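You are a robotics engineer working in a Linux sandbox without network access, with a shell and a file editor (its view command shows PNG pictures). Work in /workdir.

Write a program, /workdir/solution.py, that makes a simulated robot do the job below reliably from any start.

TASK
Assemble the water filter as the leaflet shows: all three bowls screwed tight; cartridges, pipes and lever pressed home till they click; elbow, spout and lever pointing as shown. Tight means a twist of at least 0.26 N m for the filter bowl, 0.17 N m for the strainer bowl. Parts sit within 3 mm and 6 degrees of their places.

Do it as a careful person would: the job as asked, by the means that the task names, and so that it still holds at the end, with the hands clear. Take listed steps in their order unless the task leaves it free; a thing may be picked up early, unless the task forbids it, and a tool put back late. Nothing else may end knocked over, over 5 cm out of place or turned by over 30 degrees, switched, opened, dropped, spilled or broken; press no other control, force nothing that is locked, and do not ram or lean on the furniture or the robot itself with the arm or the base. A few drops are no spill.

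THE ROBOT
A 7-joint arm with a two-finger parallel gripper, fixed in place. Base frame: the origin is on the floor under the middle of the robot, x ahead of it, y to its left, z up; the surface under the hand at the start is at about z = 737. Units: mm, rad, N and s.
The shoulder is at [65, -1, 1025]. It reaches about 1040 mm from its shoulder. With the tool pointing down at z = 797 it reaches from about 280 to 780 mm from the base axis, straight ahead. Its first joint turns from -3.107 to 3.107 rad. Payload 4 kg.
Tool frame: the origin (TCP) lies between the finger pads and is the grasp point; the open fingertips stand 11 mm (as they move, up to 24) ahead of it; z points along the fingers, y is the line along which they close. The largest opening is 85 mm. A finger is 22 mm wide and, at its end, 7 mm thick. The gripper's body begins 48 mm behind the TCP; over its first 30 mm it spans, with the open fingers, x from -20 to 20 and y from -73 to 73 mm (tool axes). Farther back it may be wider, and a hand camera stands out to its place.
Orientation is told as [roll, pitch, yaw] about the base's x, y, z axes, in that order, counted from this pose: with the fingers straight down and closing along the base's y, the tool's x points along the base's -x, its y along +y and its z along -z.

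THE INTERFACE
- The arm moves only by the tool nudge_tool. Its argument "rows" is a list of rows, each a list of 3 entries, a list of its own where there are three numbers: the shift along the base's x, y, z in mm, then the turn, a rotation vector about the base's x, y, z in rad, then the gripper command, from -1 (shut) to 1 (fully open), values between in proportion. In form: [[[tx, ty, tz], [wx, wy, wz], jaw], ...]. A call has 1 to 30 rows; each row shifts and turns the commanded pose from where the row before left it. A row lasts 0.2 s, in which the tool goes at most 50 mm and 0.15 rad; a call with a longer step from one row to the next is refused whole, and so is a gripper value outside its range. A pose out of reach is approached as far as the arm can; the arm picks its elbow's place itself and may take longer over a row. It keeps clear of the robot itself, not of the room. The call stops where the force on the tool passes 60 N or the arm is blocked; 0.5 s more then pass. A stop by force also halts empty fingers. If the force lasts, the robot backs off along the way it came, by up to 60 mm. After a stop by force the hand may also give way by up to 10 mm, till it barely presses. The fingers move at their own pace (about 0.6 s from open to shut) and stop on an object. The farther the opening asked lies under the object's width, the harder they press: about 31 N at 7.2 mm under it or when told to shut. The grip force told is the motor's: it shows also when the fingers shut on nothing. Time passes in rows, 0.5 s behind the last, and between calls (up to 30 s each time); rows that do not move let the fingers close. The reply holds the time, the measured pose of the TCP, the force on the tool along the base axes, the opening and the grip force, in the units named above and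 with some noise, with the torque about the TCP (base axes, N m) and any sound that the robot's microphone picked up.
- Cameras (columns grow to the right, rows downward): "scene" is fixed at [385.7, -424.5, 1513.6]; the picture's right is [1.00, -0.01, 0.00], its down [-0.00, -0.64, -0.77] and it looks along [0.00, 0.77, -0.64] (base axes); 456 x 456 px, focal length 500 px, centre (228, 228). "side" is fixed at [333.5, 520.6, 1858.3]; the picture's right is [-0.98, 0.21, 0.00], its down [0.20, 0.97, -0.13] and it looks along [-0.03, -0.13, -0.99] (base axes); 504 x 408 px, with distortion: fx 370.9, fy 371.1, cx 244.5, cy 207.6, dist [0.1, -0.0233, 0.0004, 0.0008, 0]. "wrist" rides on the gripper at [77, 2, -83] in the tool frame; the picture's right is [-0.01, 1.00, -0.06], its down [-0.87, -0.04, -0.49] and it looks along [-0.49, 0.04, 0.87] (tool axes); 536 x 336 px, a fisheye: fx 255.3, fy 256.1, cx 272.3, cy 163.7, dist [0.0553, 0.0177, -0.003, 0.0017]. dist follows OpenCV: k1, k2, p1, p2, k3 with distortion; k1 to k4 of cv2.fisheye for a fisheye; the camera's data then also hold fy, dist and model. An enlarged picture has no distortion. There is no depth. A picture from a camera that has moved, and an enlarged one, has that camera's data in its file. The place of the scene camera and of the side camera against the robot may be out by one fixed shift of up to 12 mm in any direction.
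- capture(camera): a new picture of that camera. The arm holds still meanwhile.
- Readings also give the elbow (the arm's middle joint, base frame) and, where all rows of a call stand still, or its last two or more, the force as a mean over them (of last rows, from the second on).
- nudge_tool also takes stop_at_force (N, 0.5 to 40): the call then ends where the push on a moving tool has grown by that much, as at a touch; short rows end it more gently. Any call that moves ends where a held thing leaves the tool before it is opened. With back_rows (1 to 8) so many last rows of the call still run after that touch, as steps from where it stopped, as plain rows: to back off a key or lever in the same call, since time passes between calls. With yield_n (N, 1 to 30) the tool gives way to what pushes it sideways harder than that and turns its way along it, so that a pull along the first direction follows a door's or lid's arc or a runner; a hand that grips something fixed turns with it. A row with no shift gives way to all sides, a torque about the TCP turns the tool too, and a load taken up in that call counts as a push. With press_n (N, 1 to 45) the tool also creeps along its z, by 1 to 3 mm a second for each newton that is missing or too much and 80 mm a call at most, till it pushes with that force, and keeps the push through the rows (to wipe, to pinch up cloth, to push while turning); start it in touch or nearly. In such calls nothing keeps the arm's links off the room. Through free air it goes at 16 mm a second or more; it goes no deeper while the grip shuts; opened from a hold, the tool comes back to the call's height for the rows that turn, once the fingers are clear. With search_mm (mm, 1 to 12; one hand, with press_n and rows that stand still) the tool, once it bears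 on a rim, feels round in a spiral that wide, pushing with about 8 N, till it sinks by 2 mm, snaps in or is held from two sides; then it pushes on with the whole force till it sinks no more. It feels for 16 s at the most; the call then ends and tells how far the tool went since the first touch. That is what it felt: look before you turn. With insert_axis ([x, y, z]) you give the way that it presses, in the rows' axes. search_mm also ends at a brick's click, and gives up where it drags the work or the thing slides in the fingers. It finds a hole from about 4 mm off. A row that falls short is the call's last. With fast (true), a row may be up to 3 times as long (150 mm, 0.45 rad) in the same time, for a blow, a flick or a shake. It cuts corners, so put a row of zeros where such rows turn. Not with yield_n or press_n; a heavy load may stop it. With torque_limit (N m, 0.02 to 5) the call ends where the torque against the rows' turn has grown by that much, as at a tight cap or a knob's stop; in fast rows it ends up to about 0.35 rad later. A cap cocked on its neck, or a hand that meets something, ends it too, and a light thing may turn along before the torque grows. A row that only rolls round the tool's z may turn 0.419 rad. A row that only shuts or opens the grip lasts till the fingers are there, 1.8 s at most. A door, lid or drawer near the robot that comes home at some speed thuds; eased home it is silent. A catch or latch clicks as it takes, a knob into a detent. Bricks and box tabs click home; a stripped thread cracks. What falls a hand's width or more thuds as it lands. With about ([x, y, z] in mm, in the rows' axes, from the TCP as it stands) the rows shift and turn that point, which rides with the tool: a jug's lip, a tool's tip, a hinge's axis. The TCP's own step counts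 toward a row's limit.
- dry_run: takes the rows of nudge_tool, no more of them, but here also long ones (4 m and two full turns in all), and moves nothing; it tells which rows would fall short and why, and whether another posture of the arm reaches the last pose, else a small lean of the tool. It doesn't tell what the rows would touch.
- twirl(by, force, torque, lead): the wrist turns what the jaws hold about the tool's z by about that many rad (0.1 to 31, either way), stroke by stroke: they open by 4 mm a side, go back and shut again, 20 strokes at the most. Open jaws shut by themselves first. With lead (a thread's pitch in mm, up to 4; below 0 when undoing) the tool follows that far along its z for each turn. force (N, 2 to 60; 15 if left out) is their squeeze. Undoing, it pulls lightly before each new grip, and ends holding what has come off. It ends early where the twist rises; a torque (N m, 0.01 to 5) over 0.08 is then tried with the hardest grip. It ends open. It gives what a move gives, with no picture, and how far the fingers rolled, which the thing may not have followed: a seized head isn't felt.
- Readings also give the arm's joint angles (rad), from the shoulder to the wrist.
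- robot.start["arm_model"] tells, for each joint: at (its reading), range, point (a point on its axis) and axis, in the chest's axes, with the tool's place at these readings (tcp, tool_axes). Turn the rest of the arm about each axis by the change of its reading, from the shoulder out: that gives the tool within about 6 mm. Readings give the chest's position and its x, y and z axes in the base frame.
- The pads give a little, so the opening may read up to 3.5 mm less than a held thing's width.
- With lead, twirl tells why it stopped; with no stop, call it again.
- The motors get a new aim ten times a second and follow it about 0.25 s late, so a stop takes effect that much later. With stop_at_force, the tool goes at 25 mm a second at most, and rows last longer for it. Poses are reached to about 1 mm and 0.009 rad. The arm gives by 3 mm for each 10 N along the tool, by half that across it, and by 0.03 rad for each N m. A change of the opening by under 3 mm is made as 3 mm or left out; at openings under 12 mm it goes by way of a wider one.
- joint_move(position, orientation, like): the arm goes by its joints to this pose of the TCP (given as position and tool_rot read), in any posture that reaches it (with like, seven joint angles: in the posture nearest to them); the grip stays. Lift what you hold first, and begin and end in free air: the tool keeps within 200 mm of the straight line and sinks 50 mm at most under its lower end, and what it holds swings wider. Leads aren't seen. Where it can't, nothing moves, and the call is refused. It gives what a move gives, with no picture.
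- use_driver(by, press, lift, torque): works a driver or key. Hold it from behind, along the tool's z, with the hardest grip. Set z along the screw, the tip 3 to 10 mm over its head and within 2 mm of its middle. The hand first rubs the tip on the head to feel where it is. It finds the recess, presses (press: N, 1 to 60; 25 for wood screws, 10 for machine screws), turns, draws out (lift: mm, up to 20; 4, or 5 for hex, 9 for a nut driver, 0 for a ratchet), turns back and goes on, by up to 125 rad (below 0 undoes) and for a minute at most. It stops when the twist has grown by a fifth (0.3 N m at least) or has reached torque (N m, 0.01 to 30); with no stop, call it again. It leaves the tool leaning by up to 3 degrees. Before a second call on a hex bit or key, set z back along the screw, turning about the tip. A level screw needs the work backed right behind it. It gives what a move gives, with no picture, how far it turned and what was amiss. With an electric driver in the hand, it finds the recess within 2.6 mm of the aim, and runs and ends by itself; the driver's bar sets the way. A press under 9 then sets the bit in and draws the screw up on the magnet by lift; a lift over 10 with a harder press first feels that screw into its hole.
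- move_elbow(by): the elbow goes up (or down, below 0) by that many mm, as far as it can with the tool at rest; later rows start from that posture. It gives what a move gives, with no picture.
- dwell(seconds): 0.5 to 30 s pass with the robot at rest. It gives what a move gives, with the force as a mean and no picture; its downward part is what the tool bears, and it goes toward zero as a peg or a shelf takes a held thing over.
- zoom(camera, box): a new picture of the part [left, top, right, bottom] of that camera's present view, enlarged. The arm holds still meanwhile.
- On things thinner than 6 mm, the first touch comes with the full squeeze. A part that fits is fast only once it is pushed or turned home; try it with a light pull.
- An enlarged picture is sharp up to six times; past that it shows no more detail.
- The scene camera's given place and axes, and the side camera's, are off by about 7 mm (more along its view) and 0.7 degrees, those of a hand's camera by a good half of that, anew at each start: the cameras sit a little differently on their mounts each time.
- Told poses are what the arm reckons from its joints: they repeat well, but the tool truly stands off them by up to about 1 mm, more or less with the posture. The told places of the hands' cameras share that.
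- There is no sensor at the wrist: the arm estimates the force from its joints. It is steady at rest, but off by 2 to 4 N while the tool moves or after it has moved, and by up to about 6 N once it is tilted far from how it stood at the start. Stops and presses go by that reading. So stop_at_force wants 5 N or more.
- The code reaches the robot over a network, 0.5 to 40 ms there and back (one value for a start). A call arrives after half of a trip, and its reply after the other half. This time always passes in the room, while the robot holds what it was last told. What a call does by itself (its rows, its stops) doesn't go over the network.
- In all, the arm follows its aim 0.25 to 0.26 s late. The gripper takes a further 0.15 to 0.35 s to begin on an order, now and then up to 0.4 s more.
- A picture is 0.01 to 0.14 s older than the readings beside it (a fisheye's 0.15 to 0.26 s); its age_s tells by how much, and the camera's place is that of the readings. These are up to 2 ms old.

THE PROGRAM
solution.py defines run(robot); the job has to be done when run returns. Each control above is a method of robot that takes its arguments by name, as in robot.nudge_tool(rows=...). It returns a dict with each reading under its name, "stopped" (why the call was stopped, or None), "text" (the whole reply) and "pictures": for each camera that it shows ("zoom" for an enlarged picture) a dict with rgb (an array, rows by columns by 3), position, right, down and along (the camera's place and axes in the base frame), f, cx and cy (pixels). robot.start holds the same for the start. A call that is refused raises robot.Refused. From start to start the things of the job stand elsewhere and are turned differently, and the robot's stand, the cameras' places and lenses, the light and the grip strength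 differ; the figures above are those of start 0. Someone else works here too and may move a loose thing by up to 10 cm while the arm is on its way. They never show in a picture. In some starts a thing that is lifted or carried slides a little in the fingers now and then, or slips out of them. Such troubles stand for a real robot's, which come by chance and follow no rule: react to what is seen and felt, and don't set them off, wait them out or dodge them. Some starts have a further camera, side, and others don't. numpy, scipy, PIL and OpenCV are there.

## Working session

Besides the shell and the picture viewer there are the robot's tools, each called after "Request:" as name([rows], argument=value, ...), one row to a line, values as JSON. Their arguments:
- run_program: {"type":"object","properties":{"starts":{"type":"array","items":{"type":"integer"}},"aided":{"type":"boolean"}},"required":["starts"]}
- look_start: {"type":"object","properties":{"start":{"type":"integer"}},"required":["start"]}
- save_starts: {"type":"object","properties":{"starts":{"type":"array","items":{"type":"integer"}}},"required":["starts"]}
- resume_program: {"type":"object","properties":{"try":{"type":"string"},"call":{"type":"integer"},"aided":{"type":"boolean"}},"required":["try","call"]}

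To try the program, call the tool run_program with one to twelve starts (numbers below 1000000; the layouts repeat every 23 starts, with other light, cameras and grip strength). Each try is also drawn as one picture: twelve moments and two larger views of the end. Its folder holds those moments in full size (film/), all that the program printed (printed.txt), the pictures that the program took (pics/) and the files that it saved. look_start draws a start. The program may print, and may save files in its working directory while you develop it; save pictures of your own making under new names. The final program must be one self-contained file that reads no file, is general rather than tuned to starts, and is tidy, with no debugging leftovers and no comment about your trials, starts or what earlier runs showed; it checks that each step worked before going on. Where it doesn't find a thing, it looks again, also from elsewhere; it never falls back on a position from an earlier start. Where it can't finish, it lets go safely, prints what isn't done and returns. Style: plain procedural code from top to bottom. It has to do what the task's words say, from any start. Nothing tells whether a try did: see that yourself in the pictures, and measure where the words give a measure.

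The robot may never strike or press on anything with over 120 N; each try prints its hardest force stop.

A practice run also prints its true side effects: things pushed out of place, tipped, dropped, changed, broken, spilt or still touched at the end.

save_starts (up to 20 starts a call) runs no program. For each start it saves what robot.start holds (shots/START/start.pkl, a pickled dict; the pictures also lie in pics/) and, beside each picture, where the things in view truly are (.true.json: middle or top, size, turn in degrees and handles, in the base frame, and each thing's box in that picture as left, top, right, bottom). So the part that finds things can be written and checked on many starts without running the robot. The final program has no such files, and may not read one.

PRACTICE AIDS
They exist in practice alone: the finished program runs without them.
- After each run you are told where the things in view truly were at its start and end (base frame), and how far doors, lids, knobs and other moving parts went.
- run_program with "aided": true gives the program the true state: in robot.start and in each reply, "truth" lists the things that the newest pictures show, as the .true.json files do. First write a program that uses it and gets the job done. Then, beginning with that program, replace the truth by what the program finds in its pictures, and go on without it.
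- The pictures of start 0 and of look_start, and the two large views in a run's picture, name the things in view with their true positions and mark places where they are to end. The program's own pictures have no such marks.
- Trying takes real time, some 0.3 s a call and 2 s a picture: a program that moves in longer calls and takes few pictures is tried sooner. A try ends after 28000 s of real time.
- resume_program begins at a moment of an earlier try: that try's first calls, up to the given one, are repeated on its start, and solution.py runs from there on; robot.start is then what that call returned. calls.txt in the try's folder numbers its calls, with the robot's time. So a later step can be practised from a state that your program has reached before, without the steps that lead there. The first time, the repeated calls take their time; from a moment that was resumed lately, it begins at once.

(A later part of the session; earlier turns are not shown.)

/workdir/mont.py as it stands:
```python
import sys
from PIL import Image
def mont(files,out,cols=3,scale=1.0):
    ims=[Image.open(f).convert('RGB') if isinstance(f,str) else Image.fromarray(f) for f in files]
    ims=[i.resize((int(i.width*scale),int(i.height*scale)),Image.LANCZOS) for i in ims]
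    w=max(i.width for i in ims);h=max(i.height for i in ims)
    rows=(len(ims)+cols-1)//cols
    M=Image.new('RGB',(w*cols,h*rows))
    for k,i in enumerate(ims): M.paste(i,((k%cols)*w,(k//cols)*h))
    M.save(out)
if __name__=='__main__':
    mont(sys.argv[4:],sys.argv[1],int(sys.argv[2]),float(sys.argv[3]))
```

View /workdir/tmp/a.png

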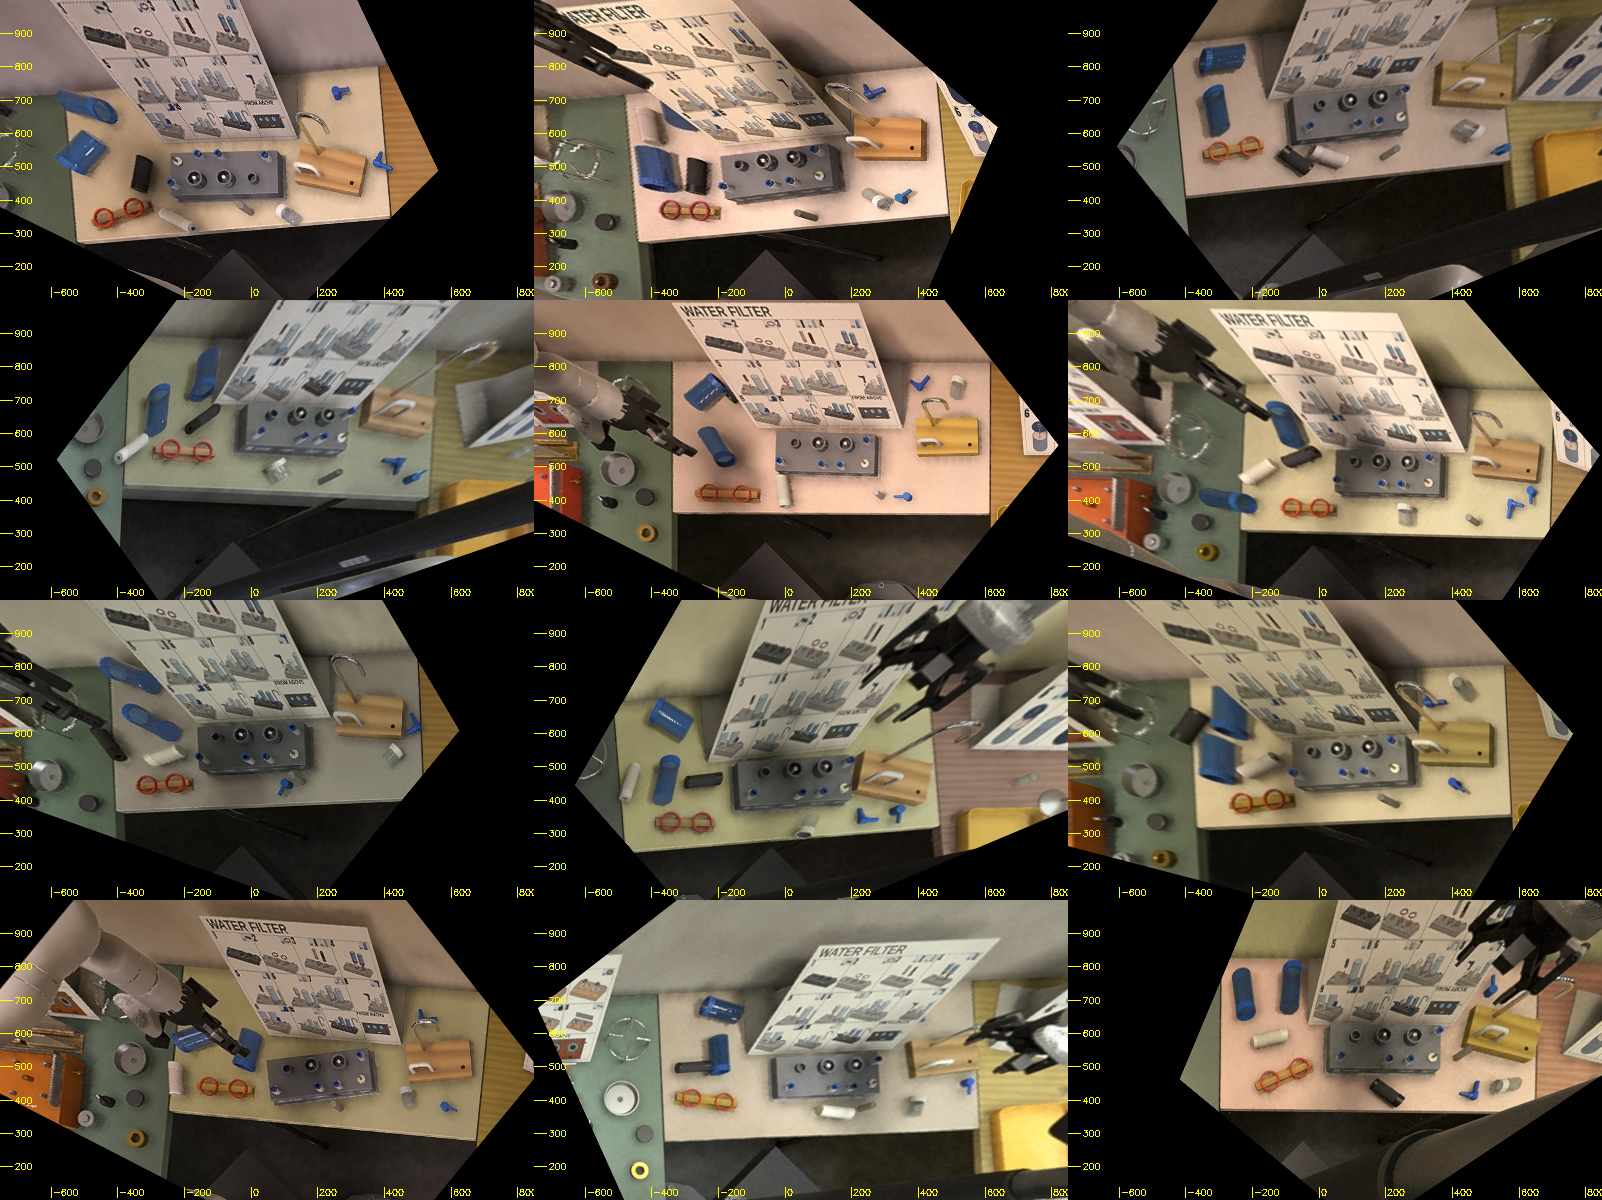

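```bash
cd /workdir; mkdir -p src dev; cat > src/10_geom.py <<'EOF'
"""Assembles the water filter in the order of its leaflet.

Units are mm, rad and N. A pose is a 4 x 4 matrix. Sizes of the kit are given for
a kit of scale 1; the scale of the kit at hand is measured on its manifold.
"""
from types import SimpleNamespace as Record

import cv2
import numpy as np
from scipy import ndimage
from scipy.optimize import least_squares
from scipy.spatial.transform import Rotation

X, Y, Z = np.eye(3)
FINGERS_DOWN = np.diag([-1.0, 1.0, -1.0])
FULL_OPENING = 85.0


# ---------------------------------------------------------------- geometry

def unit(v):
    v = np.asarray(v, float)
    return v / np.maximum(np.linalg.norm(v, axis=-1, keepdims=True), 1e-12)


def turn(vector):
    return Rotation.from_rotvec(vector).as_matrix()


def turn_vector(matrix):
    return Rotation.from_matrix(matrix).as_rotvec()


def heading(angle):
    return np.array([np.cos(angle), np.sin(angle), 0.0])


def bearing(v):
    return np.arctan2(v[1], v[0])


def wrap(angle):
    return (angle + np.pi) % (2 * np.pi) - np.pi


def angle_between(a, b):
    return np.arccos(np.clip(unit(a) @ unit(b), -1, 1))


def pose(place=(0, 0, 0), axes=np.eye(3)):
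    matrix = np.eye(4)
    matrix[:3, :3], matrix[:3, 3] = axes, place
    return matrix


def frame(z, x):
    """Axes with the given z, and with x as near to the given one as may be."""
    z = unit(z)
    y = unit(np.cross(z, x))
    return np.column_stack([np.cross(y, z), y, z])


def inverse(matrix):
    return np.linalg.inv(matrix)


def shifted(matrix, shift):
    return pose(shift) @ matrix


def turned_about(matrix, point, vector):
    return pose(point, turn(vector)) @ pose(-np.asarray(point)) @ matrix


def carry(matrix, points):
    """The points, given in the frame of a pose or of a stack of poses."""
    points = np.asarray(points, float)
    if matrix.ndim == 2:
        return points @ matrix[:3, :3].T + matrix[:3, 3]
    return points @ matrix[:, :3, :3].transpose(0, 2, 1) + matrix[:, None, :3, 3]


def difference(start, end):
    """The shift and the turn that lead from one pose to another."""
    return end[:3, 3] - start[:3, 3], turn_vector(end[:3, :3] @ start[:3, :3].T)


def straight_way(start, end, step=40.0, turn_step=0.13):
    shift, vector = difference(start, end)
    count = int(max(np.linalg.norm(shift) / step, np.linalg.norm(vector) / turn_step)) + 1
    return np.array([pose(start[:3, 3] + shift * k / count, turn(vector * k / count) @ start[:3, :3])
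                     for k in range(1, count + 1)])


def box(where, low, high):
    low, high = np.asarray(low, float), np.asarray(high, float)
    return Record(round=False, into=inverse(where @ pose((low + high) / 2)), half=(high - low) / 2)


def cylinder(start, end, radius):
    start, end = np.asarray(start, float), np.asarray(end, float)
    axis = end - start
    axes = frame(axis, np.eye(3)[np.argmin(np.abs(axis))])
    return Record(round=True, into=inverse(pose((start + end) / 2, axes)),
                  half=np.array([radius, np.linalg.norm(axis) / 2]))


def distance_to(solid, points):
    """Signed distance of points from a box or a cylinder."""
    local = carry(solid.into, points)
    if solid.round:
        local = np.stack([np.hypot(local[..., 0], local[..., 1]), local[..., 2]], -1)
    over = np.abs(local) - solid.half
    return np.linalg.norm(np.maximum(over, 0), axis=-1) + np.minimum(over.max(-1), 0)


EOF
cat > src/20_arm.py <<'EOF'
# ---------------------------------------------------------------- the arm's model

def chain(axes, points, angles):
    """The displacement of each link for a stack of joint angles."""
    total = np.tile(np.eye(4), (len(angles), 1, 1))
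    links = []
    for k in range(angles.shape[1]):
        step = np.tile(np.eye(4), (len(angles), 1, 1))
        step[:, :3, :3] = turn(angles[:, k, None] * axes[k])
        step[:, :3, 3] = points[k] - step[:, :3, :3] @ points[k]
        total = total @ step
        links.append(total)
    return links


def read_arm(start):
    """The arm's joints and tool in the base frame, with all joint angles at zero."""
    model = start["arm_model"]
    chest = pose(start["chest position"], np.array(start["chest axes"]).T)
    axes, points = unit(model["axis"]) @ chest[:3, :3].T, carry(chest, model["point"])
    links = [link[0] for link in chain(axes, points, -np.array([model["at"]]))]
    tool = links[6] @ chest @ pose(model["tcp"], np.array(model["tool_axes"]).T)
    axes = np.array([link[:3, :3] @ axis for link, axis in zip(links, axes)])
    points = np.array([carry(link, point) for link, point in zip(links, points)])
    hand_length = (tool[:3, 3] - points[5]) @ tool[:3, 2]
    return Record(axes=axes, points=points, tool=tool, range=np.array(model["range"]),
                  hand_length=hand_length, wrist=carry(tool, -hand_length * Z))


def tool_at(arm, joints):
    return chain(arm.axes, arm.points, joints)[6] @ arm.tool


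def joints_for(arm, tools, swivel=0.0):
    """Joint angles, elbow up, for a stack of tool poses, and how far each set is from its limits."""
    wrist = tools[:, :3, 3] - arm.hand_length * tools[:, :3, 2]
    out = wrist - [arm.points[0, 0], arm.points[0, 1], arm.points[1, 2]]
    upper, fore = arm.points[3, 2] - arm.points[1, 2], arm.wrist[2] - arm.points[3, 2]
    bend = np.arccos(np.clip(((out ** 2).sum(1) - upper ** 2 - fore ** 2) / (2 * upper * fore), -1, 0.99))
    joints = np.zeros((len(tools), 7))
    joints[:, 0] = np.arctan2(out[:, 1], out[:, 0])
    joints[:, 1] = np.arccos(unit(out)[:, 2]) - np.arctan2(fore * np.sin(bend), upper + fore * np.cos(bend))
    joints[:, 2], joints[:, 3] = swivel, bend
    for _ in range(7):
        links = chain(arm.axes, arm.points, joints[:, :4])
        reached = carry(links[3], [arm.wrist])[:, 0]
        slopes = np.stack([np.cross(links[k][:, :3, :3] @ arm.axes[k],
                                    reached - carry(links[k], [arm.points[k]])[:, 0]) for k in (0, 1, 3)], 1)
        step = np.linalg.solve(slopes @ slopes.transpose(0, 2, 1) + 10 * np.eye(3),
                               slopes @ (wrist - reached)[..., None])
        joints[:, [0, 1, 3]] += np.clip(step[..., 0], -0.4, 0.4)
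    basis = frame(arm.axes[4], np.cross(arm.axes[5], arm.axes[4]))
    rest = basis.T @ links[3][:, :3, :3].transpose(0, 2, 1) @ tools[:, :3, :3] @ arm.tool[:3, :3].T @ basis
    joints[:, 4] = np.arctan2(rest[:, 1, 2], rest[:, 0, 2])
    joints[:, 5] = np.arccos(np.clip(rest[:, 2, 2], -1, 1))
    joints[:, 6] = np.arctan2(rest[:, 2, 1], -rest[:, 2, 0]) * np.sign(arm.axes[6] @ arm.axes[4])
    slack = np.minimum(joints - arm.range[:, 0], arm.range[:, 1] - joints).min(1)
    slack = np.minimum(slack, np.minimum(joints[:, 5], joints[:, 3]) - 0.2)
    return joints, np.where(np.linalg.norm(wrist - reached, axis=1) < 0.5, slack, -1.0)


def fingertip(opening):
    """How far the fingertips stand ahead of the TCP at an opening."""
    return np.sqrt(57.5 ** 2 - (opening / 2 - 5.7) ** 2) - 33.0


def finger_balls(opening):
    """Balls (x, y, z, radius) that cover the two fingertips, in the tool frame."""
    tip, half = fingertip(opening), opening / 2
    profile = [(0, 0), (7, 0), (0, 9), (10, 9), (0, 18), (13, 18), (0, 28), (14, 28), (0, 38), (16, 38)]
    return np.array([[x, side * (half + out), tip - back, 0.0]
                     for side in (-1, 1) for x in (-11, 0, 11) for out, back in profile])


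def hand_balls(job, opening):
    """Balls that cover the hand behind its fingertips, with its camera and the wrist."""
    tip, half = fingertip(opening), opening / 2
    linkage = [(half + 9, tip - 46), (half + 25, tip - 52), (half / 2 + 44, tip / 2 - 62), (63, -73), (60, -88),
               (half / 2 + 11, -57), (12, -62), (32, -78)]
    balls = [[x, side * y, z, 10] for side in (-1, 1) for x in (-10, 10) for y, z in linkage]
    balls += [[0, 0, -105, 41]] + [[0, 0, z, 47] for z in range(-135, -290, -30)] + [[0, 0, -310, 62]]
    balls += [[-46, y, z, 16] for y in (-9, 9) for z in (-82, -98, -114)]
    balls += [[64, y, -155, 26] for y in (-30, 0, 30)]
    balls += [[*carry(job.mount, -12 * Z), 25], [55, 0, -112, 20]]
    return np.array(balls, float)


EOF
cat > dev/kin.py <<'EOF'
exec(open('src/10_geom.py').read()+open('src/20_arm.py').read())
import pickle,json
from PIL import Image
np.set_printoptions(precision=3,suppress=True,linewidth=150)
for s in (0,3,4):
    st=pickle.load(open(f'shots/{s}/start.pkl','rb'))
    arm=read_arm(st)
    if s==0: print(arm)
    T=pose(st['position'],Rotation.from_euler('xyz',st['tool_rot']).as_matrix()@FINGERS_DOWN)
    print(st['joint angles'],joints_for(arm,T[None],st['joint angles'][2]))
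q=np.array([[0.101, 0.723, -1.316, 1.524, 0.702, 1.443, 0.51],[0.508, 0.408, -0.452, 1.545, 0.185, 1.232, 2.532]])
T=tool_at(arm,q);print(T[:,:3,3])
st=pickle.load(open(f'shots/1/start.pkl','rb'));w=st['pictures']['wrist']
T0=pose(st['position'],Rotation.from_euler('xyz',st['tool_rot']).as_matrix()@FINGERS_DOWN)
job=Record(mount=inverse(T0)@pose(w['position'],np.column_stack([w['right'],w['down'],w['along']])))
ims=[]
for n,t,o in (('023',T[0],0),('006',T[1],85)):
    p=json.load(open(f'runs/006_start1/pics/{n}_zoom.json')); im=np.array(Image.open(f'runs/006_start1/pics/{n}_zoom.png').convert('RGB'))
    im=cv2.resize(((im/255.)**.6*255).astype('u1'),None,fx=1.5,fy=1.5)
    B=np.vstack([finger_balls(o),hand_balls(job,o)]); d=carry(t,B[:,:3])-p['position']; z=d@p['along']
    for x,y,r in zip(p['cx']+p['f']*d@p['right']/z,p['cy']+p['f']*d@p['down']/z,p['f']*B[:,3]/z): cv2.circle(im,(int(x*1.5),int(y*1.5)),int(max(r*1.5,1)),(0,255,0))
    ims.append(im)
Image.fromarray(np.hstack(ims)).save('tmp/a.png')
for s in list(range(12))+[23,24,46]:
    st=pickle.load(open(f'shots/{s}/start.pkl','rb'));w=st['pictures']['wrist']
    T0=pose(st['position'],Rotation.from_euler('xyz',st['tool_rot']).as_matrix()@FINGERS_DOWN)
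    M=inverse(T0)@pose(w['position'],np.column_stack([w['right'],w['down'],w['along']])); print(s,M[:3,3],M[:3,2],w['f'],w['cx'],w['cy'])
EOF
python3 dev/kin.py
```

```text
namespace(axes=array([[ 0.,  0.,  1.],
       [ 0.,  1.,  0.],
       [-0.,  0., -1.],
       [ 0.,  1.,  0.],
       [-0.,  0., -1.],
       [ 0.,  1.,  0.],
       [-0.,  0., -1.]]), points=array([[  59.9  ,   -0.012,  896.3  ],
       [  59.841,   -5.348, 1024.7  ],
       [  59.937,  -11.714, 1235.084],
       [  59.917,   -5.365, 1445.492],
       [  59.913,    0.929, 1653.896],
       [  59.898,    1.119, 1759.883],
       [  59.971,    1.301, 1927.383]]), tool=array([[  -1.   ,   -0.   ,    0.   ,   59.978],
       [   0.   ,   -1.   ,   -0.   ,    1.309],
       [   0.   ,   -0.   ,    1.   , 2069.383],
       [   0.   ,    0.   ,    0.   ,    1.   ]]), range=array([[-3.054,  3.054],
       [-2.199,  2.199],
       [-3.054,  3.054],
       [ 0.035,  2.531],
       [-3.054,  3.054],
       [-2.042,  2.042],
       [-3.054,  3.054]]), hand_length=np.float64(309.50000000000034), wrist=array([  59.963,    1.323, 1759.883]))
[1.354, 0.316, 0.03, 1.391, -0.009, 1.435, 1.817] (array([[ 1.354,  0.315,  0.03 ,  1.39 , -0.009,  1.437,  1.817]]), array([0.605]))
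[-0.771, 0.614, -1.546, 1.422, 0.618, 1.676, 2.449] (array([[-0.324, -0.194, -1.546,  2.293,  0.273,  0.875,  1.343]]), array([-1.]))
[1.016, 0.325, -0.012, 1.625, 0.003, 1.194, 2.114] (array([[ 1.015,  0.325, -0.012,  1.625,  0.003,  1.193,  2.116]]), array([0.849]))
[[366.23  326.676 997.512]
 [364.022 326.199 998.914]]
0 [ 76.5   1.6 -81.2] [-0.493  0.042  0.869] 255.3 272.3 163.7
1 [ 83.4  -5.3 -80.2] [-0.505  0.051  0.862] 264.2 266.2 162.1
2 [ 84.2  -4.1 -78.3] [-0.366  0.058  0.929] 251.2 275.5 165.5
3 [ 74.847  -2.846 -76.756] [-0.483 -0.042  0.874] 255.6 264.8 165.0
4 [ 85.16    0.789 -80.531] [-0.36  -0.043  0.932] 265.3 259.1 163.2
5 [ 80.501  -0.639 -81.1  ] [-0.397  0.017  0.918] 241.3 282.6 173.3
6 [ 76.844   3.9   -77.854] [-0.466  0.054  0.883] 253.6 272.5 170.9
7 [ 75.4   0.7 -79.1] [-0.346 -0.062  0.936] 231.8 266.6 173.2
8 [ 77.2     3.26  -79.794] [-0.455  0.062  0.888] 266.2 258.7 168.3
9 [ 75.1   3.6 -76.8] [-0.394  0.015  0.919] 241.6 281.4 165.9
10 [ 81.1  -3.8 -83.3] [-0.422 -0.036  0.906] 250.5 277.0 164.6
11 [ 85.   -0.3 -83.2] [-0.482 -0.011  0.876] 260.5 269.6 177.4
23 [ 76.504  -2.047 -77.7  ] [-0.384  0.03   0.923] 237.5 275.7 174.5
24 [ 77.5  -5.2 -79.9] [-0.441 -0.023  0.897] 261.8 269.1 173.1
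46 [ 84.006   3.132 -79.8  ] [-0.42  -0.059  0.905] 259.2 272.7 164.5
```

View /workdir/tmp/a.png

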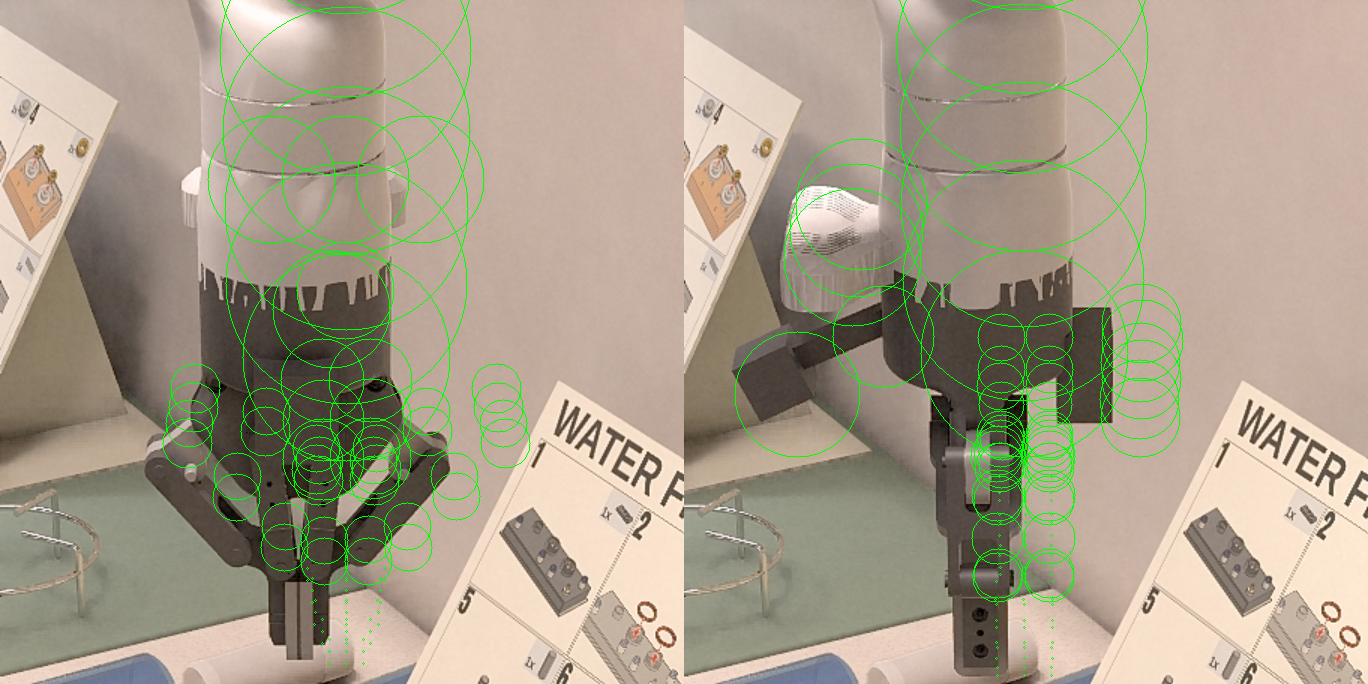

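```bash
cd /workdir; python3 - <<'EOF'
s=open('src/20_arm.py').read()
s=s.replace('''    joints[:, 0] = np.arctan2(out[:, 1], out[:, 0])
    joints[:, 1] = np.arccos(unit(out)[:, 2]) - np.arctan2(fore * np.sin(bend), upper + fore * np.cos(bend))
''','''    aside = fore * np.sin(bend) * np.sin(swivel)
    ahead = np.sqrt(np.maximum((out[:, :2] ** 2).sum(1) - aside ** 2, 1))
    joints[:, 0] = np.arctan2(out[:, 1], out[:, 0]) + np.arctan2(aside, ahead)
    joints[:, 1] = np.arctan2(ahead, out[:, 2]) - np.arctan2(fore * np.sin(bend) * np.cos(swivel),
                                                             upper + fore * np.cos(bend))
''').replace("for _ in range(7):\n        links","for _ in range(5):\n        links")
s=s.replace('''    linkage = [(half + 9, tip - 46), (half + 25, tip - 52), (half / 2 + 44, tip / 2 - 62), (63, -73), (60, -88),
               (half / 2 + 11, -57), (12, -62), (32, -78)]''','''    pivot, knuckle = np.array([half + 25, tip - 52]), np.array([53 + opening / 9, -62 - opening * 0.29])
    linkage = [*np.linspace(pivot, knuckle, 4), (half + 9, tip - 46), (half / 2 + 11, tip / 2 - 61),
               (12, -62), (32, -78), (46, -85)]''')
s=s.replace("[[0, 0, -105, 41]] + [[0, 0, z, 47] for z in range(-135, -290, -30)] + [[0, 0, -310, 62]]","[[0, 0, z, 42] for z in range(-110, -290, -25)] + [[0, 0, -310, 65]]")
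s+='''# ---------------------------------------------------------------- moving the arm

def gaps_of(job, balls, tools, ignore=()):
    """For each tool pose, the least gap between the balls and the room."""
    points = carry(tools, balls[:, :3])
    gaps = np.full(len(tools), 500.0)
    for name, solids in job.solids.items():
        if name not in ignore:
            for solid in solids:
                gaps = np.minimum(gaps, (distance_to(solid, points) - balls[:, 3]).min(1))
    return gaps


def forearm_gaps(job, joints):
    link = chain(job.arm.axes, job.arm.points, joints[:, :4])[3]
    balls = np.column_stack([np.linspace(job.arm.points[3], job.arm.wrist, 6), np.full(6, 60.0)])
    return gaps_of(job, balls, link)


def travel_gaps(job, joints):
    balls = np.vstack([finger_balls(job.opening), hand_balls(job, job.opening), job.load])
    return np.minimum(gaps_of(job, balls, tool_at(job.arm, joints)), forearm_gaps(job, joints))


def note(job, reply):
    """Keeps the readings of a reply."""
    job.reply = reply
    job.tool = pose(reply["position"], Rotation.from_euler("xyz", reply["tool_rot"]).as_matrix() @ FINGERS_DOWN)
    job.opening = float(np.clip(reply["width"], 0, FULL_OPENING))
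    job.force = np.array(reply.get("mean force", reply["wrist_force"]))
    job.joints = np.array(reply["joint angles"])
    return reply


def follow(job, way, rest=0, **options):
    """Leads the tool through a list of poses, then rests for some rows. False if it was stopped."""
    way = list(way) + [way[-1]] * rest
    for first in range(0, len(way), 28):
        rows, last = [], job.tool
        for aim in way[first:first + 28]:
            for step in straight_way(last, aim, 49.0, 0.148):
                shift, vector = difference(last, step)
                rows.append([shift.round(3).tolist(), vector.round(5).tolist(), job.jaw])
                last = step
        if note(job, job.robot.nudge_tool(rows=rows[:30], **options))["stopped"]:
            return False
    return True


def glide(job, target, step=25.0, rest=0, **options):
    return follow(job, straight_way(job.tool, target, step), rest, **options)


def joint_way(start, end):
    return np.linspace(start, end, int(np.abs((end - start) / [0.04, 0.04, 0.1, 0.05, 0.08, 0.08, 0.12]).max()) + 2)


def stations(job, tool):
    """Poses above a tool pose and nearer to the robot, by which a way may lead."""
    inward = -unit((tool[:3, 3] - job.arm.points[0]) * [1, 1, 0])
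    upright = pose(tool[:3, 3], frame(-Z, tool[:3, 0]))
    poses = [shifted(tool, Z * up + inward * back) for up, back in ((50, 0), (120, 0), (60, 90), (160, 110))]
    for reach, height in ((450, 260), (400, 420)):
        place = job.arm.points[0] * [1, 1, 0] - inward * reach + Z * (job.level + height)
        poses.append(pose(place, upright[:3, :3]))
    return poses


def plan_way(job, target):
    """Joint angles along the shortest clear way to a tool pose, or None."""
    nodes, slack = joints_for(job.arm, np.array([job.tool, target] + stations(job, job.tool) + stations(job, target)))
    if slack[0] < 0 or np.abs(nodes[0] - job.joints).max() > 1.5:
        nodes[0], slack[0] = job.joints, 1.0
    if slack[1] < 0:
        return None
    nodes = nodes[slack >= 0]
    room = np.minimum(travel_gaps(job, nodes) - 2, 22.0)
    room[2:] = 22.0
    cost = np.abs((nodes[:, None] - nodes) * [1, 1, 0.4, 0.8, 0.5, 0.5, 0.3]).max(-1) + 0.05
    checked = set()
    while True:
        before = dijkstra(cost, indices=0, return_predecessors=True)[1]
        if before[1] < 0:
            return None
        legs, node = [], 1
        while node:
            legs.insert(0, (before[node], node))
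            node = before[node]
        for a, b in legs:
            if (a, b) not in checked:
                way = joint_way(nodes[a], nodes[b])
                count = np.arange(len(way))
                needed = np.minimum(np.minimum(room[a] + count, room[b] + count[::-1]), 22.0)
                if (travel_gaps(job, way) < needed).any():
                    cost[a, b] = cost[b, a] = np.inf
                    break
                checked.add((a, b))
        else:
            return np.vstack([joint_way(nodes[a], nodes[b]) for a, b in legs])[1:]


def travel(job, target, rest=2):
    """Takes the hand and its load to a pose through free air. False if it doesn't get there."""
    for _ in range(3):
        way = plan_way(job, target)
        if way is None:
            return False
        follow(job, [*tool_at(job.arm, way[:-1]), target], rest)
        shift, vector = difference(job.tool, target)
        if np.linalg.norm(shift) < 4 and np.linalg.norm(vector) < 0.03:
            return True
    return False


'''
open('src/20_arm.py','w').write(s)
s=open('src/10_geom.py').read()
s=s.replace("from scipy.spatial.transform","from scipy.sparse.csgraph import dijkstra\nfrom scipy.spatial.transform")
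open('src/10_geom.py','w').write(s)
EOF
cat > src/30_camera.py <<'EOF'
# ---------------------------------------------------------------- the hand's camera

def camera_pose(picture):
    return pose(picture["position"], frame(picture["along"], picture["right"]))


def fisheye_pixel(lens, ray):
    angle = np.arctan2(np.hypot(ray[0], ray[1]), ray[2])
    bent = angle * np.polyval([*lens["dist"][::-1], 1.0], angle ** 2)
    return np.array([lens["cx"], lens["cy"]]) + bent * unit(ray[:2]) * [lens["f"], lens["fy"]]


def snap(job, point, radius):
    """An enlarged picture of a ball round a point, from where the hand is."""
    ray = carry(inverse(job.tool @ job.mount), point)
    size = np.array(job.lens["rgb"].shape[1::-1])
    half = np.clip(job.lens["f"] * np.arctan2(radius, np.linalg.norm(ray)), 42, 140)
    middle = np.clip(fisheye_pixel(job.lens, ray), half, size - half)
    frame_box = [int(v) for v in np.round([*(middle - half), *(middle + half)])]
    picture = job.robot.zoom(camera="wrist", box=frame_box)["pictures"]["zoom"]
    told = camera_pose(picture)
    return Record(rgb=np.asarray(picture["rgb"], np.uint8), told=told, pose=told @ job.correction,
                  f=picture["f"], centre=np.array([picture["cx"], picture["cy"]]) - 0.5,
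                  tool=told @ job.correction @ inverse(job.mount), opening=job.opening)


def project(view, points):
    local = (np.asarray(points) - view.pose[:3, 3]) @ view.pose[:3, :3]
    return view.centre + view.f * local[..., :2] / np.maximum(local[..., 2:], 1.0)


def rays(view, pixels):
    flat = (np.asarray(pixels, float) - view.centre) / view.f
    return unit(np.concatenate([flat, np.ones_like(flat[..., :1])], -1) @ view.pose[:3, :3].T)


def on_level(view, pixels, level):
    ray = rays(view, pixels)
    return view.pose[:3, 3] + ray * (level - view.pose[2, 3]) / np.minimum(ray[..., 2:], -0.05)


def look_at(job, point, radius, distance, toward=Z, spin=None):
    """Takes the camera to see a point, from as near to the direction `toward` as it can."""
    sight = frame([-0.24, 0, 0.97], X)
    leans = [(0.0, 0.0)] + [(lean, k * np.pi / 4) for lean in (0.2, 0.4, 0.65) for k in range(8)]
    poses, costs = [], []
    for lean, side in leans:
        back = frame(toward, X) @ turn(heading(side) * lean) @ Z
        for extra in (0, 50, 120):
            for roll in np.arange(12) * np.pi / 6 if spin is None else spin + np.array([0, -0.3, 0.3]):
                axes = frame(-back, heading(roll)) @ sight.T
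                poses.append(pose(point + back * (distance + extra) - axes @ job.mount[:3, 3], axes))
                costs.append(lean * 4 + extra / 60)
    poses = np.array(poses)
    joints, slack = joints_for(job.arm, poses)
    costs = costs + np.abs(joints - job.joints).max(1) * 0.4 + np.maximum(0.6 - slack, 0) * 3
    usable = np.flatnonzero(slack > 0.1)
    usable = usable[travel_gaps(job, joints[usable]) > 25] if len(usable) else usable
    for k in usable[np.argsort(costs[usable])][:4]:
        if travel(job, poses[k]):
            return snap(job, point, radius)
    return None


def begin(robot):
    """Everything that the program knows, as it stands at the start."""
    job = Record(robot=robot, arm=read_arm(robot.start), lens=robot.start["pictures"]["wrist"], jaw=1.0,
                 correction=np.eye(4), load=np.zeros((0, 4)), solids={}, level=737.0, scale=1.0, parts={})
    note(job, robot.start)
    job.mount = inverse(job.tool) @ camera_pose(job.lens)
    return job


EOF
cat > dev/harness.py <<'EOF'
# ---- development harness
import pickle, time
np.set_printoptions(precision=2, suppress=True, linewidth=170)
_LOG = open('log.txt', 'w')
_N = [0, 0]
TRUTH = {}
def log(*a):
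    print(*a, file=_LOG, flush=True)
_snap = snap
def snap(job, point, radius):
    v = _snap(job, point, radius)
    _N[1] += 1
    v.n = _N[0]
    d = dict(vars(v)); d['rgb'] = cv2.imencode('.png', v.rgb)[1]; d['tag'] = getattr(job, 'tag', ''); d['point'] = np.array(point); d['truth'] = TRUTH.get('last')
    d['job'] = {k: x for k, x in vars(job).items() if k in ('level', 'scale', 'mount', 'correction', 'deck')}
    pickle.dump(d, open('v%04d.pkl' % _N[0], 'wb'))
    return v
class Spy:
    def __init__(s, robot):
        s.r = robot; s.start = robot.start; s.Refused = robot.Refused
    def __getattr__(s, name):
        def call(**kw):
            t = time.time()
            r = getattr(s.r, name)(**kw)
            _N[0] += 1
            TRUTH['last'] = r.get('truth')
            o = {k: v for k, v in kw.items() if k not in ('rows', 'camera', 'box')}
            if 'position' in r:
                known = ('clock', 'position', 'tool_rot', 'wrist_force', 'moment', 'width', 'gripper_force', 'joint angles', 'elbow', 'chest', 'joints allow', 'mean force')
                extra = [l for l in r['text'].split('\n') if not l.startswith(known)]
                log('   #%d %s n=%d %s t=%.0f p=%s F=%s M=%s w=%s g=%s q3=%.2f q7=%.2f %s (%.1fs)' % (_N[0], name[:5], len(kw.get('rows', [])), o or '', r['clock'], r['position'], r.get('mean force', r['wrist_force']), r['moment'], r['width'], r['gripper_force'], r['joint angles'][2], r['joint angles'][6], extra or '', time.time() - t))
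            else:
                log('   #%d %s %s' % (_N[0], name, r['text'] if name != 'zoom' else ''))
            return r
        return call
def truth_solids(job, things):
    for i, t in enumerate(things):
        c = np.array(t['centre']); h = np.array(t['size']) / 2
        if t['tilt'] > 45: h = h[[2, 0, 1]]
        P = pose(c, turn(Z * np.radians(t['yaw'])))
        if t['name'] == 'leaflet':
            P = P @ pose([0, -h[1], -h[2]], turn(-X * 0.5))
            job.solids['leaflet'] = [box(P, [-h[0], 0, 0], [h[0], 150, 2 * h[2] / np.cos(0.5)])]
            job.solids['wall'] = [box(pose(c, turn(Z * np.radians(t['yaw']))), [-2000, h[1] + 20, -1000], [2000, 500, 1000])]
        else:
            job.solids[t['name'] + str(i)] = [box(P, -h, h)]
        if t['name'] == 'filter manifold':
            job.level = t['foot_top_z'][0]
            job.solids['table'] = [box(np.eye(4), [-2000, -2000, 0], [2000, 2000, job.level])]
EOF
cat > dev/collect1.py <<'EOF'
def run(robot):
    job = begin(Spy(robot))
    things = robot.start['truth']
    truth_solids(job, things)
    T = {t['name']: t for t in things}
    m = np.array(T['filter manifold']['centre'])
    az = bearing(m)
    job.tag = 'manifold'
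    for toward, spin in ((Z, az - 2.2), (Z, az - 0.8), (Z, az + 0.8), (Z, az + 2.2), (Z - 0.8 * heading(az), az), (Z + 0.7 * heading(az + 1.7), None), (Z + 0.7 * heading(az - 1.7), None)):
        v = look_at(job, m, 190, 330, unit(toward), spin)
        if v is None: log('no view'); continue
        for k in (-1, 0, 1): snap(job, m + heading(np.radians(T['filter manifold']['yaw'])) * k * 105, 75)
    aim = job.tool.copy()
    for i in range(6):
        aim = shifted(aim, [3 * (i % 2), 0, 0])
        glide(job, aim, rest=1); log('err', *difference(aim, job.tool))
    for t in things:
        if t['name'] in ('filter manifold', 'leaflet', 'burner cap', 'yellow tray', 'glass knob'): continue
        job.tag = t['name']
        c = np.array(t['centre']); a = np.radians(t['yaw'])
        for toward in (Z, Z + heading(a), Z - heading(a), Z + heading(a + np.pi / 2) * -np.sign(heading(a + np.pi / 2) @ c)):
            v = look_at(job, c, max(t['size']) * 0.6 + 12, 200, unit(toward))
            log(t['name'], v and v.n)
EOF
cat > build.sh <<'EOF'
#!/bin/bash
# usage: build.sh [dev files...]
cd /workdir; cat src/*.py "$@" > solution.py; python3 -m py_compile solution.py && wc -l solution.py; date
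EOF
chmod +x build.sh; ./build.sh dev/harness.py dev/collect1.py
```

```text
467 solution.py
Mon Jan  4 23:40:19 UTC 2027
```

Request:
run_program(starts=[7,0], aided=true)

```text
start 7: the program ran to its end; ended at 458 s after 183 calls; force stops 0; side effects: none; picture: runs/007_start7/film.png
truly, at the start (base frame, mm): filter manifold middle [314.0, 315.0, 775.0], turned -41.0 degrees; seal ring middle [-12.0, 481.0, 763.0], turned -46.0 degrees; seal ring middle [53.0, 415.0, 763.0], turned -46.0 degrees; strainer gauze middle [652.0, 263.0, 771.0], turned 45.0 degrees; white cartridge middle [-16.0, 647.0, 764.0], turned -152.0 degrees; black cartridge middle [139.0, 501.0, 764.0], turned -38.0 degrees; filter bowl middle [190.0, 687.0, 776.0], turned -76.0 degrees; filter bowl middle [54.0, 573.0, 776.0], turned -147.0 degrees; strainer bowl middle [261.0, 193.0, 767.0], turned 21.0 degrees; link pipe middle [485.0, 143.0, 785.0], turned 124.0 degrees; inlet elbow middle [420.0, 86.0, 754.0], turned -129.0 degrees; curved spout middle [567.0, 143.0, 834.0], turned -56.0 degrees; tap lever middle [478.0, 28.0, 758.0], turned -54.0 degrees; leaflet middle [420.0, 474.0, 880.0], turned -39.0 degrees; seal rest middle [21.0, 448.0, 754.0], turned -46.0 degrees; pipe rack middle [540.0, 117.0, 759.0], turned -56.0 degrees
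truly, at the end (base frame, mm): filter manifold middle [314.0, 315.0, 775.0], turned -41.0 degrees; seal ring middle [-12.0, 481.0, 763.0], turned -46.0 degrees; seal ring middle [53.0, 415.0, 763.0], turned -46.0 degrees; strainer gauze middle [652.0, 263.0, 771.0], turned 45.0 degrees; white cartridge middle [-16.0, 647.0, 764.0], turned -152.0 degrees; black cartridge middle [139.0, 501.0, 764.0], turned -38.0 degrees; filter bowl middle [150.0, 769.0, 776.0], turned 24.0 degrees; filter bowl middle [54.0, 573.0, 776.0], turned -147.0 degrees; strainer bowl middle [261.0, 193.0, 767.0], turned 21.0 degrees; link pipe middle [485.0, 143.0, 785.0], turned 124.0 degrees; inlet elbow middle [420.0, 86.0, 754.0], turned -129.0 degrees; curved spout middle [567.0, 143.0, 834.0], turned -56.0 degrees; tap lever middle [478.0, 28.0, 758.0], turned -54.0 degrees; pipe rack middle [540.0, 117.0, 759.0], turned -56.0 degrees; yellow tray middle [592.0, -277.0, 762.0], turned -44.0 degrees; glass knob middle [815.0, -162.0, 764.0], turned -88.0 degrees

start 0: the program ran to its end; ended at 445 s after 177 calls; force stops 0; side effects: none; picture: runs/007_start0/film.png
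truly, at the start (base frame, mm): filter manifold middle [311.0, 361.0, 764.0], turned 136.0 degrees; seal ring middle [-32.0, 541.0, 753.0], turned -27.0 degrees; seal ring middle [50.0, 498.0, 753.0], turned -27.0 degrees; strainer gauze middle [279.0, 254.0, 759.0], turned 8.0 degrees; white cartridge middle [117.0, 375.0, 754.0], turned -73.0 degrees; black cartridge middle [137.0, 548.0, 754.0], turned -146.0 degrees; filter bowl middle [171.0, 783.0, 765.0], turned 118.0 degrees; filter bowl middle [68.0, 700.0, 765.0], turned 1.0 degrees; strainer bowl middle [353.0, 152.0, 756.0], turned -77.0 degrees; link pipe middle [482.0, 188.0, 773.0], turned 123.0 degrees; inlet elbow middle [663.0, 71.0, 744.0], turned -153.0 degrees; curved spout middle [561.0, 186.0, 820.0], turned -57.0 degrees; tap lever middle [719.0, 301.0, 748.0], turned 53.0 degrees; seal rest middle [9.0, 520.0, 744.0], turned -27.0 degrees; leaflet middle [454.0, 506.0, 862.0], turned -44.0 degrees
truly, at the end (base frame, mm): filter manifold middle [311.0, 361.0, 764.0], turned 136.0 degrees; seal ring middle [-32.0, 541.0, 753.0], turned -27.0 degrees; seal ring middle [50.0, 498.0, 753.0], turned -27.0 degrees; strainer gauze middle [279.0, 254.0, 759.0], turned 8.0 degrees; white cartridge middle [117.0, 375.0, 754.0], turned -73.0 degrees; black cartridge middle [137.0, 548.0, 754.0], turned -146.0 degrees; filter bowl middle [171.0, 783.0, 765.0], turned 118.0 degrees; filter bowl middle [68.0, 700.0, 765.0], turned 1.0 degrees; strainer bowl middle [353.0, 152.0, 756.0], turned -77.0 degrees; link pipe middle [482.0, 188.0, 773.0], turned 123.0 degrees; inlet elbow middle [663.0, 71.0, 744.0], turned -153.0 degrees; curved spout middle [561.0, 186.0, 820.0], turned -57.0 degrees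; tap lever middle [719.0, 301.0, 748.0], turned 53.0 degrees; seal rest middle [9.0, 520.0, 744.0], turned -27.0 degrees; burner cap middle [-211.0, 603.0, 744.0], turned 8.0 degrees; flame ring middle [-280.0, 561.0, 744.0], turned -32.0 degrees
```

```bash
cd /workdir; d=$(ls -d runs/*start7 | tail -1); ls $d | wc -l; grep -v zoom $d/log.txt | cut -c1-200 | head -42; grep -h None runs/007*/log.txt; df -h /workdir | tail -1
```

```text
91
   #1 nudge n=28  t=6 p=[293.5, 358.3, 1010.8] F=[0.7, 1.3, 1.2] M=[-0.4, 0.08, -0.11] w=85.3 g=0.0 q3=0.60 q7=-0.89  (2.9s)
   #2 nudge n=12  t=9 p=[290.4, 364.0, 1009.7] F=[0.75, 1.86, 0.33] M=[-0.37, 0.25, -0.01] w=85.3 g=0.1 q3=0.93 q7=-1.91  (1.5s)
   #7 nudge n=11  t=13 p=[259.9, 316.5, 1010.1] F=[1.21, 2.7, 0.75] M=[-0.76, 0.31, -0.27] w=85.3 g=0.1 q3=0.31 q7=-1.26  (1.6s)
   #12 nudge n=22  t=18 p=[314.0, 260.9, 1010.2] F=[1.29, 0.84, 0.57] M=[-0.49, 0.2, -0.04] w=85.3 g=0.0 q3=0.31 q7=1.10  (2.0s)
   #17 nudge n=11  t=21 p=[363.1, 290.3, 1010.4] F=[0.29, -0.81, 1.19] M=[-0.01, -0.01, 0.02] w=85.3 g=0.0 q3=0.22 q7=2.22  (1.3s)
   #22 nudge n=16  t=25 p=[295.8, 250.5, 1006.7] F=[1.91, 0.77, 0.6] M=[-0.13, 0.18, 0.11] w=85.3 g=0.1 q3=0.34 q7=0.54  (1.5s)
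   #27 nudge n=22  t=30 p=[222.6, 353.7, 995.4] F=[1.25, 0.87, 0.31] M=[-0.2, -0.01, -0.06] w=85.3 g=0.1 q3=0.08 q7=0.45  (2.1s)
   #32 nudge n=28  t=36 p=[345.6, 229.2, 992.1] F=[1.1, -0.1, 1.5] M=[-0.17, 0.12, 0.0] w=85.3 g=0.2 q3=0.57 q7=-0.41  (2.8s)
   #33 nudge n=3  t=38 p=[354.0, 225.6, 996.1] F=[0.02, 0.03, 0.73] M=[-0.22, -0.04, 0.03] w=85.3 g=0.1 q3=0.64 q7=-0.44  (0.6s)
   #38 nudge n=2  t=39 p=[354.0, 225.7, 996.2] F=[0.02, -0.16, 0.97] M=[-0.22, -0.06, 0.03] w=85.3 g=0.0 q3=0.64 q7=-0.44  (0.5s)
err [0.  0.1 0.1] [0. 0. 0.]
   #39 nudge n=2  t=40 p=[356.5, 225.5, 996.4] F=[-0.3, -0.1, 0.9] M=[-0.21, -0.08, 0.05] w=85.3 g=0.0 q3=0.64 q7=-0.44  (0.4s)
err [-0.5 -0.1  0.3] [0. 0. 0.]
   #40 nudge n=2  t=40 p=[357.6, 225.4, 995.0] F=[-1.0, -0.1, 1.2] M=[-0.23, -0.22, 0.01] w=85.3 g=0.0 q3=0.64 q7=-0.43  (0.4s)
err [ 0.6 -0.2 -1.1] [0. 0. 0.]
   #41 nudge n=2  t=41 p=[359.9, 225.3, 997.0] F=[1.0, 0.1, 0.4] M=[-0.36, -0.05, 0.14] w=85.3 g=0.0 q3=0.64 q7=-0.43  (0.4s)
err [-0.1 -0.3  0.9] [0. 0. 0.]
   #42 nudge n=2  t=42 p=[359.8, 225.3, 995.8] F=[0.6, -0.4, 0.3] M=[-0.27, -0.03, 0.08] w=85.3 g=0.1 q3=0.64 q7=-0.43  (0.5s)
err [-0.2 -0.3 -0.3] [0. 0. 0.]
   #43 nudge n=2  t=43 p=[363.3, 226.0, 995.8] F=[-0.1, -1.0, 1.0] M=[-0.26, -0.12, -0.02] w=85.3 g=0.1 q3=0.64 q7=-0.43  (0.6s)
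err [ 0.3  0.4 -0.3] [0. 0. 0.]
   #44 nudge n=28  t=49 p=[136.1, 416.4, 901.7] F=[1.8, 0.4, 1.6] M=[-0.23, 0.3, 0.07] w=85.3 g=0.2 q3=0.35 q7=-1.13  (2.9s)
   #45 nudge n=16  t=54 p=[-59.1, 454.2, 867.4] F=[1.52, 1.45, 1.33] M=[-0.31, 0.33, -0.17] w=85.3 g=0.1 q3=-0.39 q7=-1.92  (2.0s)
seal ring 46
   #47 nudge n=23  t=59 p=[56.5, 474.2, 860.2] F=[-0.47, -0.19, 3.17] M=[-0.32, -0.38, -0.1] w=85.3 g=0.1 q3=-0.50 q7=-2.34  (2.3s)
seal ring 48
   #49 nudge n=26  t=65 p=[-73.5, 465.7, 862.9] F=[1.27, 1.01, -0.18] M=[-0.32, 0.18, 0.14] w=85.3 g=0.1 q3=-0.61 q7=-0.99  (2.6s)
seal ring 50
   #51 nudge n=21  t=70 p=[-53.1, 468.2, 873.4] F=[0.57, 0.67, -0.83] M=[-0.18, 0.05, 0.05] w=85.3 g=0.1 q3=-1.05 q7=1.18  (2.2s)
seal ring 52
   #53 nudge n=23  t=75 p=[100.3, 441.5, 868.5] F=[0.53, 0.99, 1.6] M=[-0.18, 0.02, -0.08] w=85.3 g=0.1 q3=-1.29 q7=1.57  (2.4s)
seal ring 54
   #55 nudge n=30  t=82 p=[79.9, 413.7, 872.9] F=[-0.6, -0.1, 2.2] M=[-0.07, -0.25, -0.22] w=85.3 g=0.1 q3=-0.65 q7=-0.81  (2.9s)
   #56 nudge n=14  t=85 p=[92.4, 400.0, 874.0] F=[0.42, -0.3, 1.31] M=[-0.14, -0.29, -0.05] w=85.3 g=0.0 q3=-0.41 q7=-1.59  (1.6s)
seal ring 57
   #58 nudge n=26  t=91 p=[-16.1, 421.9, 860.0] F=[0.91, 1.82, -0.28] M=[-0.26, -0.08, -0.13] w=85.3 g=0.0 q3=-0.45 q7=-0.91  (2.5s)
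seal ring 59
   #60 nudge n=28  t=97 p=[-14.7, 410.0, 858.9] F=[1.35, 2.01, 0.3] M=[-0.27, 0.09, 0.07] w=85.3 g=0.1 q3=-1.01 q7=1.57  (2.6s)
seal ring 61
   #62 nudge n=28  t=104 p=[332.9, 382.7, 920.1] F=[0.2, 1.5, 0.5] M=[-0.15, 0.05, -0.15] w=85.3 g=0.0 q3=-0.91 q7=1.48  (2.7s)
   #63 nudge n=28  t=110 p=[618.7, 193.1, 982.9] F=[0.6, -0.1, 2.3] M=[-0.16, 0.02, 0.06] w=85.3 g=0.1 q3=-0.87 q7=1.56  (2.7s)
   #64 nudge n=9  t=112 p=[679.2, 215.3, 876.7] F=[0.89, 0.03, 0.98] M=[-0.15, 0.13, -0.18] w=85.3 g=0.0 q3=-0.80 q7=1.62  (1.1s)
tap lever None
/dev/vda        252G  1.6G   80G   2% /
```

```bash
cd /workdir; cat > dev/lib.py <<'EOF'
import glob,os,pickle,sys,time,json
exec(''.join(open(f).read() for f in sorted(glob.glob('/workdir/src/*.py'))))
from PIL import Image
sys.path.insert(0,'/workdir')
from mont import mont
np.set_printoptions(precision=2,suppress=True,linewidth=170)
def loadv(f):
    d=pickle.load(open(f,'rb')); d['rgb']=cv2.imdecode(d['rgb'],1); d['file']=f; return Record(**d)
def views(run,tag=None):
    vs=[loadv(f) for f in sorted(glob.glob(f'/workdir/runs/{run}/v*.pkl'))]
    return [v for v in vs if tag is None or v.tag==tag or (isinstance(tag,tuple) and v.tag in tag)]
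def label(im,t):
    im=im.copy(); cv2.putText(im,str(t),(4,16),0,.55,(255,255,0),1); return im
EOF
python3 - <<'EOF'
exec(open('dev/lib.py').read())
vs=views('007_start7')
sel=[v for v in vs if v.tag in ('seal ring','strainer gauze','white cartridge','black cartridge','filter bowl')]
sel=sel[4:16]+sel[20:]
sel=sel[:4]+sel[5:7]+[v for v in vs if v.tag=='black cartridge'][1:3]+sel[8:12]+sel[-4:]
mont([label(v.rgb,v.n) for v in sel],'tmp/a.png',4,.85)
sel=[v for v in vs if v.tag in ('strainer bowl','inlet elbow','tap lever')]+[v for v in vs if v.tag in ('link pipe','curved spout')][::4]+[v for v in vs if v.tag in ('link pipe','curved spout')][3::4]
mont([label(v.rgb,v.n) for v in sel],'tmp/b.png',4,.85)
EOF
```

```text
(no output)
```

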